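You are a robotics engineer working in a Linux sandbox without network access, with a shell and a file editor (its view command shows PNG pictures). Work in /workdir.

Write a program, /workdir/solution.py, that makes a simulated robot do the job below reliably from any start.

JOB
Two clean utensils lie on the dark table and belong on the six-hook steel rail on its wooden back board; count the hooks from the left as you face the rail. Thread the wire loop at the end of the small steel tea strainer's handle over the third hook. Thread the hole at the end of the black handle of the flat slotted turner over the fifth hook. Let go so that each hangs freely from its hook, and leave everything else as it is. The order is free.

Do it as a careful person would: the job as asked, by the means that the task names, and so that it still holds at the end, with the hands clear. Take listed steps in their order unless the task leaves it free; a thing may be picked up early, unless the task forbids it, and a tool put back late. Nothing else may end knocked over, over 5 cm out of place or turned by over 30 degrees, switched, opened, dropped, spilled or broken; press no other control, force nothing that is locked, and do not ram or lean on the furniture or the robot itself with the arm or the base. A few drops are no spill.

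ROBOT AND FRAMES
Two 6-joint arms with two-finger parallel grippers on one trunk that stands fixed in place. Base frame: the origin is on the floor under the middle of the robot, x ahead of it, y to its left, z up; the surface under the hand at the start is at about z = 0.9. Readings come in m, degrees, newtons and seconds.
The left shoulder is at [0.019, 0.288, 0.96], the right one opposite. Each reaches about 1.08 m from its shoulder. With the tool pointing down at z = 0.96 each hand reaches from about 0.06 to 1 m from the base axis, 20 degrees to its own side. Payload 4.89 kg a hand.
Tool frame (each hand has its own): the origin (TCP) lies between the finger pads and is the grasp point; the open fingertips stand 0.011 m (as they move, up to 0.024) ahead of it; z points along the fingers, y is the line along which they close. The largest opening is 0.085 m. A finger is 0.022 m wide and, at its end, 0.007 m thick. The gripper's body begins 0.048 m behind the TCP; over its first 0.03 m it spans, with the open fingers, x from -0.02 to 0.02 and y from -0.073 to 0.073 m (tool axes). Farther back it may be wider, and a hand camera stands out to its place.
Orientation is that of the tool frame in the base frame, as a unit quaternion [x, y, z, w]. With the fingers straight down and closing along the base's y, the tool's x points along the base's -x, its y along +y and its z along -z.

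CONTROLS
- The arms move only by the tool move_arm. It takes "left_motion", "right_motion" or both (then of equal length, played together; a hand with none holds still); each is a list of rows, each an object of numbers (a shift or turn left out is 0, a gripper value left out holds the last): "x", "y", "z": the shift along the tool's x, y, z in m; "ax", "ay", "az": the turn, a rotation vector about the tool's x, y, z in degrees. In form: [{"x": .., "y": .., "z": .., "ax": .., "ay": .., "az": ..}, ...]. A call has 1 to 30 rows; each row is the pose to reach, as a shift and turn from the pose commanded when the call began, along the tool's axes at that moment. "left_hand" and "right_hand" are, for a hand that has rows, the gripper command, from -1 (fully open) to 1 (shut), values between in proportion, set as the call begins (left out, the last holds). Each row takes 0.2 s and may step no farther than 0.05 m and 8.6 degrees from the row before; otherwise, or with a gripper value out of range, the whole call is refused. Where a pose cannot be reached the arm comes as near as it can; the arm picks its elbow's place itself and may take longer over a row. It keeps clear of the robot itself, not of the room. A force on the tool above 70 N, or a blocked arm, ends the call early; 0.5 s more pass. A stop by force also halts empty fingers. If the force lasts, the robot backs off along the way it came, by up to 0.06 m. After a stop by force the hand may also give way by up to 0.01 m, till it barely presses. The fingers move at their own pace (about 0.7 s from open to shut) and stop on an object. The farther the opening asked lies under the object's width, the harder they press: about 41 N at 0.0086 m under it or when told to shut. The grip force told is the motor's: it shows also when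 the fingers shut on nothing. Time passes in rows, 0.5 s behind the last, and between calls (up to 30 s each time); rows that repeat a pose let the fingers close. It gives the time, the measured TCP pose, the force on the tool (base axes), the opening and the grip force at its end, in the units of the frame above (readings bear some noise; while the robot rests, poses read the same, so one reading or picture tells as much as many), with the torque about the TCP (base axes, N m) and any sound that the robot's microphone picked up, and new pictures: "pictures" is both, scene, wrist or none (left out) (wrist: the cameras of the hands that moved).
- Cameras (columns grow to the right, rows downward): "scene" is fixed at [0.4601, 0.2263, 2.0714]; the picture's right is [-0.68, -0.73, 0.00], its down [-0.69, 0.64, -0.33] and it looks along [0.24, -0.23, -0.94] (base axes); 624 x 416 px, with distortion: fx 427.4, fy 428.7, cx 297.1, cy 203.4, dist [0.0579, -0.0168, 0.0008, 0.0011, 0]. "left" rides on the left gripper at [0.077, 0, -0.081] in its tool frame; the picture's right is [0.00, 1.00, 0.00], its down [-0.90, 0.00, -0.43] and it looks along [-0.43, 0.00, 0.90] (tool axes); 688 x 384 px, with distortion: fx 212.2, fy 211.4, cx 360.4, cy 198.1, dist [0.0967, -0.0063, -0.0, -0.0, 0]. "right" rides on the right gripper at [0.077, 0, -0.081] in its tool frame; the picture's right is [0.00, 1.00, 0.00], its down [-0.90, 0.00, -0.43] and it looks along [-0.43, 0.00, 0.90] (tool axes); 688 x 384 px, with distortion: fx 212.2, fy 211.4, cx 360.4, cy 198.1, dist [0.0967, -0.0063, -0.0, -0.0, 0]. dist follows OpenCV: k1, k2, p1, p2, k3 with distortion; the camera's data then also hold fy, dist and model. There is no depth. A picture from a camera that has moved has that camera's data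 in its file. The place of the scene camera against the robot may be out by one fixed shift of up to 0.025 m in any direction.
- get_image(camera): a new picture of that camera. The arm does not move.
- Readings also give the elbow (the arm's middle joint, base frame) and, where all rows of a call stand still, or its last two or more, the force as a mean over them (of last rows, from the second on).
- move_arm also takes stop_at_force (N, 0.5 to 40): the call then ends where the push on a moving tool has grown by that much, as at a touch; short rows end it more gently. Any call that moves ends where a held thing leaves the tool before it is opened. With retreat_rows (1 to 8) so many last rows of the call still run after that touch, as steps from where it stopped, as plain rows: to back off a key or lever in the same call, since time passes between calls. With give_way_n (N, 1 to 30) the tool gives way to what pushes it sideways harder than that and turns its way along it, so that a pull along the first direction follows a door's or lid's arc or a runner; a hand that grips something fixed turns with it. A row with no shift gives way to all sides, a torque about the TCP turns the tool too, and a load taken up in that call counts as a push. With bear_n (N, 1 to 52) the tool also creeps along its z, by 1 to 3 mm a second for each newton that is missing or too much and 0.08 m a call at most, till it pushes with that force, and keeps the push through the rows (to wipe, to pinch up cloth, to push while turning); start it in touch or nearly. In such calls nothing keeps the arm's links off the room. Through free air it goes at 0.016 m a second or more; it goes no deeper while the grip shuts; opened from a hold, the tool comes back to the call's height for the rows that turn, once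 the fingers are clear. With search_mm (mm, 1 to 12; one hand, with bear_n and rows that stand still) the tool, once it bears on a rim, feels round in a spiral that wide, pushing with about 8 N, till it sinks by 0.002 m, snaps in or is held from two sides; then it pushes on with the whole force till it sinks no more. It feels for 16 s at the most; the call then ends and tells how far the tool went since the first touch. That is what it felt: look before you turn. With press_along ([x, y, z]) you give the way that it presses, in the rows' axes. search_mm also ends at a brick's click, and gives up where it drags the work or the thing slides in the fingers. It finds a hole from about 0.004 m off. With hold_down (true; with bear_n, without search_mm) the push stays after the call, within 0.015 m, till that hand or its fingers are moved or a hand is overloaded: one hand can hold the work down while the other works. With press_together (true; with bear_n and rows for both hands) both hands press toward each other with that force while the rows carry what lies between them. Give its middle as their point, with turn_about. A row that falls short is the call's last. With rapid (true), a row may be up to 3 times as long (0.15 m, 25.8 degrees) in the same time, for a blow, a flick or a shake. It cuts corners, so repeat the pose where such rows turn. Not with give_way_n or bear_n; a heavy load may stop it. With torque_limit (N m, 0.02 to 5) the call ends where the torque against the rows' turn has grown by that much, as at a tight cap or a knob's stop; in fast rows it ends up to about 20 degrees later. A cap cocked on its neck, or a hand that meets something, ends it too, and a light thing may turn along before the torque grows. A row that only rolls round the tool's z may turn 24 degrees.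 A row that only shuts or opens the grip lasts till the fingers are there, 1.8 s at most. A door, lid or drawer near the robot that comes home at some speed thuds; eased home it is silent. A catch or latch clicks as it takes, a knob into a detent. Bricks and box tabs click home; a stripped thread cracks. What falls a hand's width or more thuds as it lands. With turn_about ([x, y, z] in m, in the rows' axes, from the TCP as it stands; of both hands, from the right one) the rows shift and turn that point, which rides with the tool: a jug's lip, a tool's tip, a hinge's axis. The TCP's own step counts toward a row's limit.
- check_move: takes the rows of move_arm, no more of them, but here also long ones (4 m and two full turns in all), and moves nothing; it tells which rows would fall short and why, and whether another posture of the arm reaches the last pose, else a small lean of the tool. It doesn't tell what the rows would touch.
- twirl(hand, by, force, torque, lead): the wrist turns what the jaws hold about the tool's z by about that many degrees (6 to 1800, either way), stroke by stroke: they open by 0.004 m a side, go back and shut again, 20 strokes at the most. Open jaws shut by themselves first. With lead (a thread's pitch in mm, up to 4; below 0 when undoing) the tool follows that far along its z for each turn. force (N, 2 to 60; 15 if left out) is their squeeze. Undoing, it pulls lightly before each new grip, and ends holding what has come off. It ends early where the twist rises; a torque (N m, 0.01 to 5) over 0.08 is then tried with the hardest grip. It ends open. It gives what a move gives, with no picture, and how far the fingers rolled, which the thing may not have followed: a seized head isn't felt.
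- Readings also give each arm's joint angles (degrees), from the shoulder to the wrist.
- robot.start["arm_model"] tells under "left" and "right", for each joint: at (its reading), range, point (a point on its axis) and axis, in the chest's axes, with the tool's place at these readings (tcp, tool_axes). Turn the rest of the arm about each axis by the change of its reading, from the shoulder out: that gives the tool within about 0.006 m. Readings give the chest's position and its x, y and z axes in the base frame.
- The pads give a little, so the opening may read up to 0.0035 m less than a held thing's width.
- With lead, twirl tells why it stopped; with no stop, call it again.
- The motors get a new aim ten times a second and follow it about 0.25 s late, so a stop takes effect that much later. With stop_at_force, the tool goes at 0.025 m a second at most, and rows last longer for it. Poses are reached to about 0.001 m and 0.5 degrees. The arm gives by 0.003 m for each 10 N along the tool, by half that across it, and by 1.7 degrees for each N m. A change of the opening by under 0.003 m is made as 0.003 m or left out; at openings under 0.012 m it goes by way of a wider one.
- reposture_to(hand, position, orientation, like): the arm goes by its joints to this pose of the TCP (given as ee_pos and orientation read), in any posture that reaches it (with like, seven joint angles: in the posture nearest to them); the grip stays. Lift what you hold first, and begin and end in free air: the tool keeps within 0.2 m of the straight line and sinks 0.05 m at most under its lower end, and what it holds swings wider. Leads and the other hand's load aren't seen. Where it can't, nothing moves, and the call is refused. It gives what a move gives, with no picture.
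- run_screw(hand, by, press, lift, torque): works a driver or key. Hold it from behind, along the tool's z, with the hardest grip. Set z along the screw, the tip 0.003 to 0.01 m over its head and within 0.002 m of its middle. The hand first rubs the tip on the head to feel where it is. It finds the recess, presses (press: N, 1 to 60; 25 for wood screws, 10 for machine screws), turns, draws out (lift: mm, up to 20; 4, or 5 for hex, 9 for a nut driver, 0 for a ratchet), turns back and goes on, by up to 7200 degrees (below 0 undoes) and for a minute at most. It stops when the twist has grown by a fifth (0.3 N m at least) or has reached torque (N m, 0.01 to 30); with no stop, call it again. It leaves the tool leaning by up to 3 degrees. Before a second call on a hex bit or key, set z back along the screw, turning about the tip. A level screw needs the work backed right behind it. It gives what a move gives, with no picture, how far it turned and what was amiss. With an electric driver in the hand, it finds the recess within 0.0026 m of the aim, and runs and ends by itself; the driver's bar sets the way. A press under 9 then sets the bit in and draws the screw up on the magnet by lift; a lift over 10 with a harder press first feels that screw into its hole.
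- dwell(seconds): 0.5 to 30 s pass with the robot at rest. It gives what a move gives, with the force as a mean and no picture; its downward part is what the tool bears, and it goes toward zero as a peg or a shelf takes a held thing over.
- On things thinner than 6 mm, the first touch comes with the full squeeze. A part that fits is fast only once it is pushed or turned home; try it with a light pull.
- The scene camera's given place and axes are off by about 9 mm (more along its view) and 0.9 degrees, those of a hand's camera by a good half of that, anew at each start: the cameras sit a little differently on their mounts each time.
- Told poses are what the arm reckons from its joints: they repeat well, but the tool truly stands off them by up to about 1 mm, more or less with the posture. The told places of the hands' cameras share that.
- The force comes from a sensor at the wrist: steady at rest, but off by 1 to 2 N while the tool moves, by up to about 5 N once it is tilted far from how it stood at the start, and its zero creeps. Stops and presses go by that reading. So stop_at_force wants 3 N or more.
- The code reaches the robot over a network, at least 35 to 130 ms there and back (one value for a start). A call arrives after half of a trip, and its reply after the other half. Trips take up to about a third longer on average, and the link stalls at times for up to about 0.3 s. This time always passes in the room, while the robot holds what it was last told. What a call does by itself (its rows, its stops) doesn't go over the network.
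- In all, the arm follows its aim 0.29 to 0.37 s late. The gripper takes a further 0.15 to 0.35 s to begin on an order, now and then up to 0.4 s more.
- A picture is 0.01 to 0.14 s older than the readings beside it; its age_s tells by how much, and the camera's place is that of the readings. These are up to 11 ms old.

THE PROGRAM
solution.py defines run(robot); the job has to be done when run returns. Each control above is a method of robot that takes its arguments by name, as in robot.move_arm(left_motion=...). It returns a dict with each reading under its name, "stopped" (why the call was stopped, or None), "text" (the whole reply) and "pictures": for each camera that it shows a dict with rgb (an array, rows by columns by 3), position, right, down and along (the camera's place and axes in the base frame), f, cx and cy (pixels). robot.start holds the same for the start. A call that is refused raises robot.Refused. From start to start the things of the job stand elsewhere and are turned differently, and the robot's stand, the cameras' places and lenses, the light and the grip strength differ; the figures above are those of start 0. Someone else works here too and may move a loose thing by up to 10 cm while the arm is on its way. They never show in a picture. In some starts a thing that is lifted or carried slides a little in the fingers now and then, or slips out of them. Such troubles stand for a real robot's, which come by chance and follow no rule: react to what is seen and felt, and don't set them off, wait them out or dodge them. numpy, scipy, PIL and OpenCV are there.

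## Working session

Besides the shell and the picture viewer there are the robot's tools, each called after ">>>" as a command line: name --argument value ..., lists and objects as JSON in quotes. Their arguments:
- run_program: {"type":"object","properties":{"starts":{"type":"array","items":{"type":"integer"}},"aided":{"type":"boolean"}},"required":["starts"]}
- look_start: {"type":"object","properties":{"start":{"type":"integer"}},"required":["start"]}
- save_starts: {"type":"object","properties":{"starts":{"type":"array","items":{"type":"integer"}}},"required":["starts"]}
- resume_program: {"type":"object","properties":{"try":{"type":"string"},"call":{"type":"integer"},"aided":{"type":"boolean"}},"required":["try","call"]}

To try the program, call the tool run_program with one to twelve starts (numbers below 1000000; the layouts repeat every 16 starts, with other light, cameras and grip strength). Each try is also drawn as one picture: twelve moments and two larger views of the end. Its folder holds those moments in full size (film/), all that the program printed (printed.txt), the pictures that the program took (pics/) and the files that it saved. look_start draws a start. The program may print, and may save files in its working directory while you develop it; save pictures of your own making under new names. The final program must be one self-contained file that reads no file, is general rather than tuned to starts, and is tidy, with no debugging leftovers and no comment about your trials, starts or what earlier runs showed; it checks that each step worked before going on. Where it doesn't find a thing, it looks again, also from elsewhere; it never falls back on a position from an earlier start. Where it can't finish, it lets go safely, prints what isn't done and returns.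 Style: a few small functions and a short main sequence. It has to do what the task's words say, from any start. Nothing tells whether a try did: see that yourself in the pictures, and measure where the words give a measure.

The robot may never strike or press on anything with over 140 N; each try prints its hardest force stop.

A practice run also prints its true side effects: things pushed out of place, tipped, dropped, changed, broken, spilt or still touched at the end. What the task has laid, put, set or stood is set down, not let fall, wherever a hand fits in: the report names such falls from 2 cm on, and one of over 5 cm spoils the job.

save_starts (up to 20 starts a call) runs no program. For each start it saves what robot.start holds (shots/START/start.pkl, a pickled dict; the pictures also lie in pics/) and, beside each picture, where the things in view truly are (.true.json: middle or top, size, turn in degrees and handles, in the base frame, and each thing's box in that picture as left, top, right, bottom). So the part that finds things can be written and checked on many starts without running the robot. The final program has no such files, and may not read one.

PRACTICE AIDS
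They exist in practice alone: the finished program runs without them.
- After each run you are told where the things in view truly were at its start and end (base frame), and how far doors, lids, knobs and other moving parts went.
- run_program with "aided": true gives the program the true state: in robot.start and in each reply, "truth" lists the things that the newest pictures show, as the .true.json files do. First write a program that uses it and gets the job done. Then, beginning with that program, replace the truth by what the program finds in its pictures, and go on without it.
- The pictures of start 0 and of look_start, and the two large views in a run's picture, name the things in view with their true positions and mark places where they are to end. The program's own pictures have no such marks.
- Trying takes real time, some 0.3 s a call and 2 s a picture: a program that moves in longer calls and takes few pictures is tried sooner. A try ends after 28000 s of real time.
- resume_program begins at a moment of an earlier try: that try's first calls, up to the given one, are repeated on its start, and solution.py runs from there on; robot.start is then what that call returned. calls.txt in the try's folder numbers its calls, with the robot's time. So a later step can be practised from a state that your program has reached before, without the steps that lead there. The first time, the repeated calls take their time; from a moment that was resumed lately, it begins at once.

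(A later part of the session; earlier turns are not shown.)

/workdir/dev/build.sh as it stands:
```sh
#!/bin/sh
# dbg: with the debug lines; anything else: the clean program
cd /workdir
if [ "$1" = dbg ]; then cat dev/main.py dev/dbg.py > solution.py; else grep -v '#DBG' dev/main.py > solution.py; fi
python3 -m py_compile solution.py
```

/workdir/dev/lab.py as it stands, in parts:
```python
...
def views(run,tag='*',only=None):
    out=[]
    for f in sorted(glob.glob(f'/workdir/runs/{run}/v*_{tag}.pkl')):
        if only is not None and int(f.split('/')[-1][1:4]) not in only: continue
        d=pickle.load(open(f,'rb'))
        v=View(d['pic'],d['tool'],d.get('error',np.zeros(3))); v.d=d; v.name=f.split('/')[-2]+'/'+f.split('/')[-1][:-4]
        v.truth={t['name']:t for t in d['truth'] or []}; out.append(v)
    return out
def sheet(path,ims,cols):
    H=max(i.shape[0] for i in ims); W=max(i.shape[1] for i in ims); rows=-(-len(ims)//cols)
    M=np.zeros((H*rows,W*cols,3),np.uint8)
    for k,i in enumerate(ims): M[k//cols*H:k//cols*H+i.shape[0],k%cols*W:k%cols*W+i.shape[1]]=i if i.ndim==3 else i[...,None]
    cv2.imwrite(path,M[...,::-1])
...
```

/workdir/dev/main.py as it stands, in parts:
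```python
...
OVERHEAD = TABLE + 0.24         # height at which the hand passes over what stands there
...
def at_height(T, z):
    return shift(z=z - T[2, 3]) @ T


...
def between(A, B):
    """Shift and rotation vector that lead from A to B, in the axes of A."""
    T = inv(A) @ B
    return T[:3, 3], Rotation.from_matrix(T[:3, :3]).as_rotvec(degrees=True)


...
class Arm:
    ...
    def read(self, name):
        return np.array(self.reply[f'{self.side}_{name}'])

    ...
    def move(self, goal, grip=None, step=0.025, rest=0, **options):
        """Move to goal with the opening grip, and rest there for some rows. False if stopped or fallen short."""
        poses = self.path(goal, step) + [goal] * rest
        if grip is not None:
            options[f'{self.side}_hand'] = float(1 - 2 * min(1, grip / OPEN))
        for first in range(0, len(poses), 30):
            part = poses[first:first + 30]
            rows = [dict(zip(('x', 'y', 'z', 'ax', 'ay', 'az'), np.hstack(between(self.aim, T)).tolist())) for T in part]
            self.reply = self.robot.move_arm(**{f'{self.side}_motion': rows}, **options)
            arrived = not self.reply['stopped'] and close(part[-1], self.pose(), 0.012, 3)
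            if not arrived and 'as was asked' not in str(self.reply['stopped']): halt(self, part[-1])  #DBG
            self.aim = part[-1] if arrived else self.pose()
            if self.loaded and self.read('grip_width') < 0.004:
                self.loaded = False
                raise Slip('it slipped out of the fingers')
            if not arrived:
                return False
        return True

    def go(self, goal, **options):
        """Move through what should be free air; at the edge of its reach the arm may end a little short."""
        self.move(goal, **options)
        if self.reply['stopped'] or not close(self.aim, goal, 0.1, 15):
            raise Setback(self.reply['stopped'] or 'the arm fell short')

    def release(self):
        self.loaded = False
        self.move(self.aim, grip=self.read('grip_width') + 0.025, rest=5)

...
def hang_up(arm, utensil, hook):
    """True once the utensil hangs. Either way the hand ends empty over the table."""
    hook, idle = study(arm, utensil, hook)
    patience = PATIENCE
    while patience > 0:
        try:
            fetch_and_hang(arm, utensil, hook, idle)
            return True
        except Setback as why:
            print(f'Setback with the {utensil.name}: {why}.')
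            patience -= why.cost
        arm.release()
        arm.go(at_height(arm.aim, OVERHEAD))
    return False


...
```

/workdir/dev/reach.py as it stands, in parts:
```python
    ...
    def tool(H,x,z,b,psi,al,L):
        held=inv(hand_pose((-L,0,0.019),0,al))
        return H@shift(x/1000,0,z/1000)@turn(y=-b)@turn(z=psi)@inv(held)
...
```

>>> run_program --starts '[97,100,102,108]' --aided true

```text
start 97: the program ran to its end; ended at 572 s after 186 calls; force stops 0; side effects: none; picture: runs/030_start97/film.png
truly, at the start (base frame, m): tea strainer middle [0.294, -0.087, 0.924], turned -148.0 degrees; third utensil rail hook top [0.81, 0.154, 1.365], turned -87.0 degrees; turner middle [0.374, 0.282, 0.91], turned -45.0 degrees; fifth utensil rail hook top [0.821, -0.046, 1.365], turned -87.0 degrees; topping jar clasp middle [0.771, -0.18, 1.621], turned to 0.0 degrees (shut 0.0, open 100.0)
truly, at the end (base frame, m): tea strainer middle [0.805, 0.153, 1.273], turned 6.0 degrees; third utensil rail hook top [0.81, 0.154, 1.365], turned -87.0 degrees; turner middle [0.374, 0.282, 0.91], turned -45.0 degrees; fifth utensil rail hook top [0.821, -0.046, 1.365], turned -87.0 degrees; dressing mixer head middle [0.686, -0.604, 1.22], slid to 0.0 (shut 0.0, open 0.128); oil bottle cap middle [0.387, -0.46, 1.063], turned -85.0 degrees; tomato middle [0.713, 0.145, 0.926]; tomato middle [0.707, 0.239, 0.926]; vinegar bottle cap middle [0.381, -0.35, 1.043], turned -79.0 degrees; tomato middle [0.719, 0.046, 0.926]; bread roll middle [0.595, 0.392, 0.923]; slotted spoon middle [0.805, 0.254, 1.207], turned 176.0 degrees; vinaigrette pump knob middle [0.812, -0.347, 1.157], slid to -0.0 (shut 0.0, open 0.04); oil bottle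 middle [0.387, -0.46, 0.984], turned -85.0 degrees; whisk middle [0.801, 0.347, 1.222], turned 95.0 degrees; chia rusk middle [0.827, -0.347, 1.549], turned 139.0 degrees
truly, parts that move: topping jar clasp turns from 0 (shut) to 100 (open) degrees: 0 at the start, 0 to 0 on the way, 0 at the end; dressing mixer head slides from 0 (shut) to 128 (open) mm: 0 at the start, 0 to 0 on the way, 0 at the end; dressing mixer spindle turns from 0 (shut) to 360 (open) degrees: 0 at the start, 0 to 0 on the way, 0 at the end; vinaigrette pump knob slides from 0 (shut) to 40 (open) mm: -0 at the start, -0 to -0 on the way, -0 at the end; topping jar clasp turns from 0 (shut) to 100 (open) degrees: 0 at the start, 0 to 0 on the way, 0 at the end; topping jar clasp turns from 0 (shut) to 100 (open) degrees: 0 at the start, 0 to 0 on the way, 0 at the end; topping jar lid turns from 0 (shut) to 125 (open) degrees: -0 at the start, -0 to -0 on the way, -0 at the end; topping jar lid turns from 0 (shut) to 125 (open) degrees: -0 at the start, -0 to -0 on the way, -0 at the end
stage it has been moved
staged E 165.2
{'name': 'tea strainer', 'centre': [0.682, 0.148, 0.948], 'size': [0.184, 0.065, 0.047], 'yaw': 177.0, 'tilt': 30, 'foot_top_z': [0.881, 1.015], 'handles': [[0.722, 0.146, 0.959]]}
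Setback with the tea strainer: it has to be gripped anew.
threaded 24 steps, entry maxF [0.7 0.3 0.9]; maxF [0.7 0.7 1. ] give [ 0. 0. -0.] pull [-3.8 -0.1 -0.7]
True

start 100: the program ran to its end; ended at 407 s after 161 calls; force stops 0; side effects: none; picture: runs/030_start100/film.png
truly, at the start (base frame, m): tea strainer middle [0.304, 0.219, 0.924], turned 89.0 degrees; third utensil rail hook top [0.829, 0.147, 1.365], turned -86.0 degrees; turner middle [0.534, 0.094, 0.91], turned 74.0 degrees; fifth utensil rail hook top [0.841, -0.053, 1.365], turned -86.0 degrees; vinegar bottle cap middle [0.405, -0.361, 1.043], turned -79.0 degrees; oil bottle cap middle [0.412, -0.471, 1.063], turned -85.0 degrees; dressing jar lid middle [0.386, -0.232, 0.984], turned -95.0 degrees; vinegar bottle middle [0.405, -0.361, 0.974], turned -79.0 degrees; dressing jar middle [0.386, -0.232, 0.944], turned -95.0 degrees; vinaigrette pump knob middle [0.835, -0.354, 1.157], slid to -0.0 (shut 0.0, open 0.04); oil bottle middle [0.412, -0.471, 0.984], turned -85.0 degrees; beet dressing pump knob middle [0.823, -0.164, 1.157], slid to -0.0 (shut 0.0, open 0.04); dressing mixer head middle [0.712, -0.612, 1.22], slid to 0.0 (shut 0.0, open 0.128); vinaigrette pump middle [0.735, -0.36, 1.003], turned -86.0 degrees; beet dressing pump middle [0.723, -0.17, 1.003], turned -86.0 degrees; dressing mixer spindle middle [0.696, -0.613, 1.085], turned to 0.0 degrees (shut 0.0, open 360.0)
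truly, at the end (base frame, m): tea strainer middle [0.822, 0.146, 1.274], turned 6.0 degrees; third utensil rail hook top [0.829, 0.147, 1.365], turned -86.0 degrees; turner middle [0.534, 0.094, 0.91], turned 73.0 degrees; fifth utensil rail hook top [0.841, -0.053, 1.365], turned -86.0 degrees; oil bottle cap middle [0.412, -0.471, 1.063], turned -85.0 degrees; vinegar bottle cap middle [0.405, -0.361, 1.043], turned -79.0 degrees; dressing mixer head middle [0.712, -0.612, 1.22], slid to 0.0 (shut 0.0, open 0.128); tomato middle [0.731, 0.137, 0.926]; tomato middle [0.728, 0.231, 0.926]; bread roll middle [0.611, 0.384, 0.923]; tomato middle [0.738, 0.038, 0.926]; slotted spoon middle [0.823, 0.247, 1.207], turned 176.0 degrees; dressing mixer spindle middle [0.696, -0.613, 1.085], turned to 0.0 degrees (shut 0.0, open 360.0); oil bottle middle [0.412, -0.471, 0.984], turned -85.0 degrees; vinegar bottle middle [0.405, -0.361, 0.974], turned -79.0 degrees; whisk middle [0.817, 0.34, 1.222], turned 96.0 degrees
truly, parts that move: vinaigrette pump knob slides from 0 (shut) to 40 (open) mm: -0 at the start, -0 to -0 on the way, -0 at the end; beet dressing pump knob slides from 0 (shut) to 40 (open) mm: -0 at the start, -0 to -0 on the way, -0 at the end; dressing mixer head slides from 0 (shut) to 128 (open) mm: 0 at the start, 0 to 0 on the way, 0 at the end; dressing mixer spindle turns from 0 (shut) to 360 (open) degrees: 0 at the start, 0 to 0 on the way, 0 at the end; topping jar clasp turns from 0 (shut) to 100 (open) degrees: 0 at the start, 0 to 0 on the way, 0 at the end; topping jar clasp turns from 0 (shut) to 100 (open) degrees: 0 at the start, 0 to 0 on the way, 0 at the end; topping jar clasp turns from 0 (shut) to 100 (open) degrees: 0 at the start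, 0 to 0 on the way, 0 at the end; topping jar lid turns from 0 (shut) to 125 (open) degrees: -0 at the start, -0 to -0 on the way, -0 at the end
staged A 85.9
{'name': 'tea strainer', 'centre': [0.712, 0.186, 0.924], 'size': [0.184, 0.065, 0.047], 'yaw': 165.0, 'tilt': 3, 'foot_top_z': [0.898, 0.949], 'handles': [[0.751, 0.174, 0.914]]}
Setback with the tea strainer: it has to be gripped anew.
threaded 24 steps, entry maxF [0.5 0.6 0.6]; maxF [0.7 1. 0.9] give [0. 0. 0.] pull [-3.7 -0.1 -0.8]
True

start 102: the program ran to its end; ended at 368 s after 139 calls; force stops 0; side effects: none; picture: runs/030_start102/film.png
truly, at the start (base frame, m): tea strainer middle [0.473, 0.079, 0.924], turned -117.0 degrees; third utensil rail hook top [0.864, 0.141, 1.365], turned -90.0 degrees; turner middle [0.634, 0.097, 0.91], turned 85.0 degrees; fifth utensil rail hook top [0.865, -0.059, 1.365], turned -90.0 degrees
truly, at the end (base frame, m): tea strainer middle [0.855, 0.142, 1.274], turned 0.0 degrees; third utensil rail hook top [0.864, 0.141, 1.365], turned -90.0 degrees; turner middle [0.635, 0.097, 0.91], turned 85.0 degrees; fifth utensil rail hook top [0.865, -0.059, 1.365], turned -90.0 degrees; oil bottle cap middle [0.409, -0.449, 1.063], turned -88.0 degrees; dressing mixer head middle [0.699, -0.609, 1.22], slid to 0.0 (shut 0.0, open 0.128); vinegar bottle cap middle [0.409, -0.339, 1.043], turned -82.0 degrees; tomato middle [0.767, 0.139, 0.926]; tomato middle [0.766, 0.233, 0.926]; bread roll middle [0.662, 0.391, 0.923]; tomato middle [0.767, 0.039, 0.926]; dressing mixer spindle middle [0.684, -0.609, 1.085], turned to 0.0 degrees (shut 0.0, open 360.0); oil bottle middle [0.409, -0.449, 0.984], turned -88.0 degrees; dressing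 jar lid middle [0.399, -0.209, 0.984], turned -99.0 degrees; slotted spoon middle [0.865, 0.241, 1.207], turned 173.0 degrees; vinegar bottle middle [0.409, -0.339, 0.974], turned -82.0 degrees
truly, parts that move: dressing mixer head slides from 0 (shut) to 128 (open) mm: 0 at the start, 0 to 0 on the way, 0 at the end; dressing mixer spindle turns from 0 (shut) to 360 (open) degrees: 0 at the start, 0 to 0 on the way, 0 at the end; vinaigrette pump knob slides from 0 (shut) to 40 (open) mm: -0 at the start, -0 to -0 on the way, -0 at the end; topping jar clasp turns from 0 (shut) to 100 (open) degrees: 0 at the start, 0 to 0 on the way, 0 at the end; topping jar clasp turns from 0 (shut) to 100 (open) degrees: 0 at the start, 0 to 0 on the way, 0 at the end; topping jar clasp turns from 0 (shut) to 100 (open) degrees: 0 at the start, 0 to 0 on the way, 0 at the end; topping jar clasp turns from 0 (shut) to 100 (open) degrees: 0 at the start, 0 to 0 on the way, 0 at the end; topping jar clasp turns from 0 (shut) to 100 (open) degrees: 0 at the start, 0 to 0 on the way, 0 at the end
staged I 94.4
{'name': 'tea strainer', 'centre': [0.685, 0.18, 0.945], 'size': [0.184, 0.065, 0.047], 'yaw': 144.0, 'tilt': 19, 'foot_top_z': [0.891, 0.999], 'handles': [[0.719, 0.157, 0.949]]}
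threaded 24 steps, entry maxF [0.9 1.2 0.6]; maxF [1. 1.2 1.1] give [-0. -0. 0.] pull [-4.4 -0. -0.4]
True

start 108: the program ran to its end; ended at 2563 s after 606 calls; force stops 0; side effects: none; picture: runs/030_start108/film.png
truly, at the start (base frame, m): tea strainer middle [0.387, 0.264, 0.924], turned 138.0 degrees; third utensil rail hook top [0.797, 0.253, 1.365], turned -83.0 degrees; turner middle [0.541, 0.221, 0.91], turned -82.0 degrees; fifth utensil rail hook top [0.821, 0.055, 1.365], turned -83.0 degrees; vinegar bottle cap middle [0.402, -0.279, 1.043], turned -75.0 degrees; oil bottle cap middle [0.415, -0.388, 1.063], turned -81.0 degrees; vinegar bottle middle [0.402, -0.279, 0.974], turned -75.0 degrees; oil bottle middle [0.415, -0.388, 0.984], turned -81.0 degrees; dressing jar lid middle [0.376, -0.151, 0.984], turned -92.0 degrees; dressing mixer head middle [0.723, -0.511, 1.22], slid to 0.0 (shut 0.0, open 0.128); vinaigrette pump knob middle [0.831, -0.246, 1.157], slid to -0.0 (shut 0.0, open 0.04); dressing mixer spindle middle [0.708, -0.513, 1.085], turned to 0.0 degrees (shut 0.0, open 360.0); dressing jar middle [0.376, -0.151, 0.944], turned -92.0 degrees; beet dressing pump knob middle [0.808, -0.058, 1.157], slid to -0.0 (shut 0.0, open 0.04); vinaigrette pump middle [0.732, -0.258, 1.003], turned -83.0 degrees; mixing cup middle [0.435, -0.547, 0.953], turned 97.0 degrees
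truly, at the end (base frame, m): tea strainer middle [0.774, 0.208, 0.924], turned 90.0 degrees; third utensil rail hook top [0.797, 0.253, 1.365], turned -83.0 degrees; turner middle [0.541, 0.221, 0.91], turned -82.0 degrees; fifth utensil rail hook top [0.821, 0.055, 1.365], turned -83.0 degrees; slotted spoon middle [0.785, 0.352, 1.207], turned 180.0 degrees; tomato middle [0.697, 0.239, 0.926]; tomato middle [0.688, 0.332, 0.926]; tomato middle [0.713, 0.139, 0.926]; whisk middle [0.774, 0.445, 1.222], turned 99.0 degrees; dressing mixer head middle [0.723, -0.511, 1.22], slid to 0.0 (shut 0.0, open 0.128); oil bottle cap middle [0.415, -0.388, 1.063], turned -81.0 degrees; bread roll middle [0.566, 0.477, 0.923]; bread roll middle [0.691, 0.492, 0.923]; vinegar bottle cap middle [0.402, -0.279, 1.043], turned -75.0 degrees; beet dressing pump knob middle [0.808, -0.058, 1.157], slid to -0.0 (shut 0.0, open 0.04); dressing mixer spindle middle [0.708, -0.513, 1.085], turned to 0.0 degrees (shut 0.0, open 360.0)
truly, parts that move: dressing mixer head slides from 0 (shut) to 128 (open) mm: 0 at the start, 0 to 0 on the way, 0 at the end; vinaigrette pump knob slides from 0 (shut) to 40 (open) mm: -0 at the start, -0 to -0 on the way, -0 at the end; dressing mixer spindle turns from 0 (shut) to 360 (open) degrees: 0 at the start, 0 to 0 on the way, 0 at the end; beet dressing pump knob slides from 0 (shut) to 40 (open) mm: -0 at the start, -0 to -0 on the way, -0 at the end; topping jar clasp turns from 0 (shut) to 100 (open) degrees: 0 at the start, 0 to 0 on the way, 0 at the end; topping jar lid turns from 0 (shut) to 125 (open) degrees: -0 at the start, -0 to -0 on the way, -0 at the end; topping jar clasp turns from 0 (shut) to 100 (open) degrees: 0 at the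 start, 0 to 0 on the way, 0 at the end; topping jar clasp turns from 0 (shut) to 100 (open) degrees: 0 at the start, 0 to 0 on the way, 0 at the end
staged D 93.0
{'name': 'tea strainer', 'centre': [0.774, 0.208, 0.924], 'size': [0.184, 0.065, 0.047], 'yaw': 90.0, 'tilt': 3, 'foot_top_z': [0.898, 0.949], 'handles': [[0.775, 0.168, 0.914]]}
Setback with the tea strainer: it was not found lying flat on the table.
Setback with the tea strainer: it was not found lying flat on the table.
Setback with the tea strainer: it was not found lying flat on the table.
False
```

```bash
cd /workdir; grep -h "lost" runs/0*/notes.txt | cut -c1-80 | awk '{$1="";$2="";print}' | tr '\n' ';'; echo; grep "spot" runs/030_start108/notes.txt | head -32 | cut -c6-70; cd dev; cat > t29.py <<'E'
from lab import *
V=[v for v in views('030_start108','spot',only=range(13,60))]
V=[v for v in V if v.tool[0,3]>0.6][:8:2]
sheet('/workdir/view/a.png',[v.rgb for v in V],2)
print([(v.name[-9:],v.tool[:3,3]*1000) for v in V])
E
python3 t29.py
```

```text
  91.0 [ 40.2 25.1 100.9] 0.0;  130.3 [ 42.6 23.2 101.1] 0.0;  132.8 [ 50.3 4. 103. ] 0.0;  165.2 [ 50.1 4. 100.7] 0.0;  350.0 [ 51.4 7.4 110.8] 0.0;  266.2 [47.9 11.4 98.8] 0.0;  310.3 [ 47.7 10.7 103. ] 0.0;  111.2 [ 59.3 -5.5 101.8] 0.0;  310.7 [ 51.6 14.7 110.6] 0.0;  351.9 [ 50.7 16.6 100.7] 0.0;  391.7 [50.6 16.5 97.3] 0.0;  108.1 [ 35.3 -0.8 103. ] 0.0;  274.3 [36.4 29. 97.6] 0.0;  312.3 [36.3 28.9 97.8] 0.0;  358.9 [ 45. 21. 103.] 0.0;  88.6 [ 40. 0.4 101.8] 0.0;  129.3 [ 41.9 3. 101.6] 0.0;  172.0 [ 41.8 3.3 103. ] 0.0;  97.8 [ 50.5 13.2 112.2] 0.0;  317.8 [ 48.9 12.8 103. ] 0.0;  359.0 [ 49.1 13. 103. ] 0.0;  428.4 [42.6 18. 98.8] 0.0;  475.2 [ 51.3 7.1 120.3] 0.0;  525.9 [51.3 8.6 96.9] 0.0;  582.5 [ 50. 7.5 107.7] 0.0;  629.4 [ 51.6 5.5 114.6]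 0.0;  233.2 [ 49. 9. 103.] 0.0;  312.0 [ 66. 11.3 129.6] 0.0;  896.6 [ 49.1 20.9 103. ] 0.0;  449.6 [ 60.6 7.7 109.3] 0.0;  642.9 [ 48.9 21. 103. ] 0.0;  683.5 [50. 23.9 97.2] 0.0;  737.8 [ 53.6 10. 117.2] 0.0;  60.2 [ 44.7 13.4 100. ] 0.0;  105.7 [ 44.7 15.3 100.2] 0.0;
[ 0.6 0.1 1.7 4.3 -0.5 0.3] 1.0
[ 0.6 0.4 -0.7 0.3 0.8 0.3] 1.02
[-111.3 -232.4 -23.5 -7.9 160.1 -14.5] 0.34
[ 397.5 -353.7 181.3 169.4 21.9 53.4] 0.4
[ -33.1 -191.9 -13.2 -9.9 160.3 -4. ] 0.34
[-0.3 3.1 -1.9 3.1 2.5 2.9] 0.5
[ 1.1 0.6 2.4 -175.7 -1.1 -1.5] 0.53
[ 0.9 1.1 1.5 -176.4 -1.4 -0.4] 0.5
[1.4 1.7 0.5 1.5 0.7 1.3] 0.5
[-101.6 -241.9 -2.8 170.2 40. 25.8] 0.26
[ 1.6 5.2 -5. 4.3 1.7 1.7] 0.37
[ -95.9 -229.2 -13.7 -0.7 164.5 -23.8] 0.42
[ 1.4 3. 0.5 -176.2 -2.1 0.2] 0.71
[ 1.1 1.1 1.6 2.3 -0. 0.8] 0.51
[ 1.1 1.1 1.6 -177.3 -1.2 -0.4] 0.5
[ 0.3 1.3 -0. 3.4 0.9 1.4] 0.66
[1.1 1.5 0.9 2.6 0.3 1.1] 0.52
[ 1. 2.7 -1.2 2.3 1.2 1.5] 0.5
[ 1.2 2.6 -1. 2.7 1.1 1.5] 0.51
[-243.9 -47.1 -57.5 -34.6 2. 165.2] 0.39
[ 356.5 -351.5 114. 163.3 26.8 15.2] 0.41
[ 239.9 -231.6 80. 7.6 -8. 5.1] 0.32
[ 370.7 -346.5 163.1 -1.7 -7.6 25.6] 0.65
[251.7 18.5 53. -9.3 -5.7 36. ] 0.38
[-229.3 -36.3 -48.6 -21.2 4.8 160. ] 0.46
[ -19. -26.4 59.1 -167.4 16.1 -42.3] 0.33
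[-5.6 -7.3 23.7 -4.4 -7.2 -2.3] 0.38
[ 179.7 -559.3 37.6 11.5 -12.7 0.8] 0.39
[-320.1 -61.7 -8. 25. 170. 10.5] 0.39
[ -92.5 -236.3 16. -2.7 173.5 -9.4] 0.53
[ -36.8 -190.1 -16.6 38.4 -6.2 -168.1] 0.47
[-110.9 28.1 1.6 63.5 151.1 3.1] 0.51
[('v020_spot', array([ 600.2,  250.5, 1140.5])), ('v023_spot', array([ 639.7,  187.1, 1061.3])), ('v025_spot', array([ 635.6,  187.7, 1061. ])), ('v027_spot', array([ 636.2,  186.9, 1060.8]))]
```

View /workdir/view/a.png

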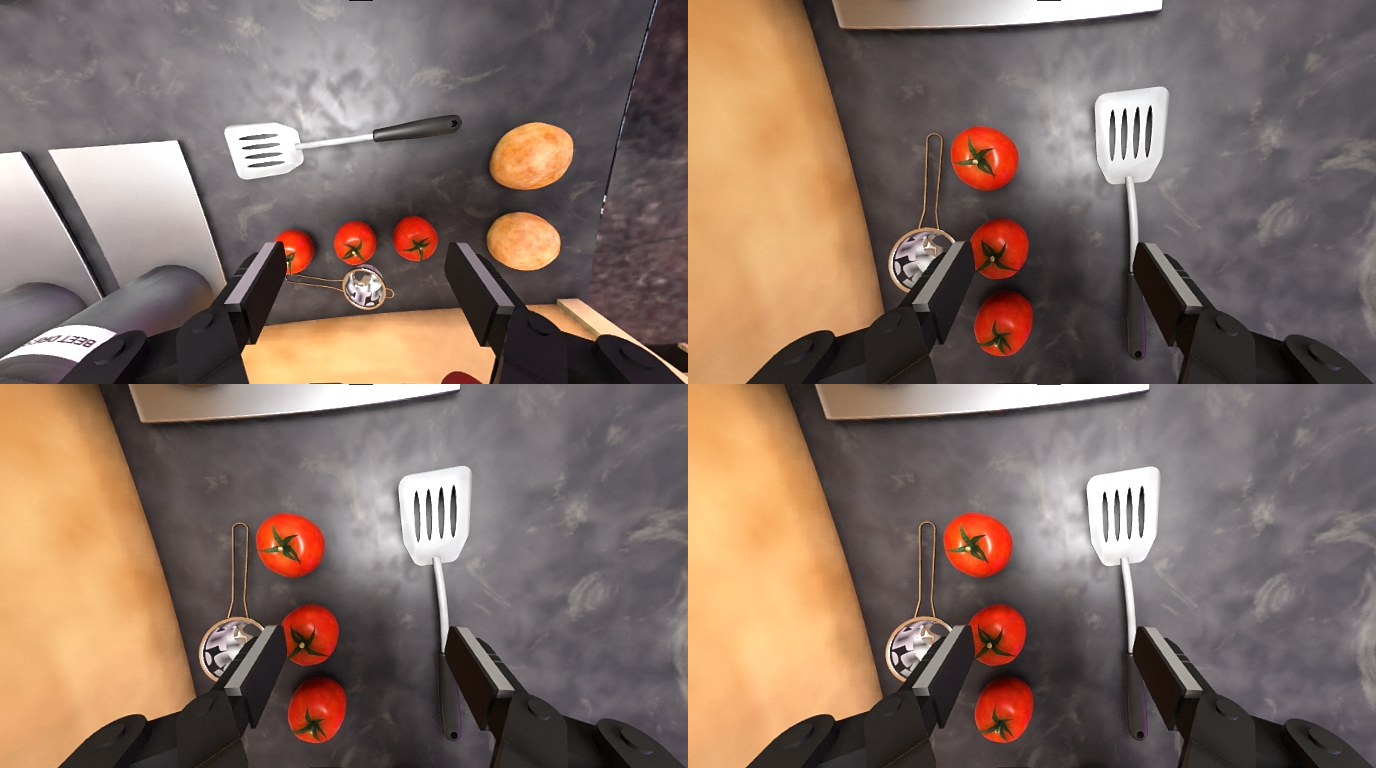

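```bash
cd /workdir/dev; python3 - <<'E'
s=open('main.py').read()
old="""            patience -= why.cost
        arm.release()
        arm.go(at_height(arm.aim, OVERHEAD))
"""
new="""            patience -= why.cost
        finally:
            arm.release()
            arm.go(at_height(arm.aim, OVERHEAD))
"""
assert old in s
s=s.replace(old,new)
open('main.py','w').write(s)
E
./build.sh; cp main.py main_v031.py; cd ..; wc -l solution.py; awk 'length>120{print FILENAME": "FNR": "length}' solution.py; grep -n "DBG\|dbg\|quiet\|truth\|open(\|pickle" solution.py; python3 -m pyflakes solution.py 2>&1 | head; grep -n "there\|stage" runs/030_start97/notes.txt | head -5 | cut -c1-120
```

```text
732 solution.py
solution.py: 366: 121
python3.13: No module named pyflakes
5:there [-42.3 48.6 -10.4 -0.4 1.2 4.1] -0.01 [-5.8 -5.7 0. ] 4.19
6:stage it has been moved
9:there [-0.7 0.4 -1.5 -1.1 1.1 0.1] 1.07 [-0.1 0. 0. ] -0.04
10:there [-0.4 0.3 -1.5 -1. 1.1 0.1] 1.1 [ 0.2 -0. -0. ] 0.02
13:staged E 165.2
```

```bash
cd /workdir/dev; python3 - <<'E'
s=open('main.py').read()
old="rows = [dict(zip(('x', 'y', 'z', 'ax', 'ay', 'az'), np.hstack(between(self.aim, T)).tolist())) for T in part]"
new="rows = [dict(zip('x y z ax ay az'.split(), np.hstack(between(self.aim, T)).tolist())) for T in part]"
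assert old in s
open('main.py','w').write(s.replace(old,new))
E
./build.sh; cp main.py main_v031.py; awk 'length>120' ../solution.py; tail -18 ../solution.py
```

```text
            arm.go(at_height(arm.aim, OVERHEAD))
    return False


def run(robot):
    arm, hung = Arm(robot, 'left'), set()
    try:
        Arm(robot, 'right').move(hand_pose((0.48, -0.43, 1.35), 180, 0))
        calibrate(arm)
        rail = find_rail(arm)
        for utensil in 2 * [STRAINER, TURNER]:
            if utensil.name not in hung and hang_up(arm, utensil, rail @ HOOK_PLACES[utensil.hook - 1]):
                hung.add(utensil.name)
    except (Setback, robot.Refused) as why:
        print(f'Stopped: {why}.')
    for utensil in (STRAINER, TURNER):
        if utensil.name not in hung:
            print(f'Not done: the {utensil.name} does not hang on hook {utensil.hook}.')
```

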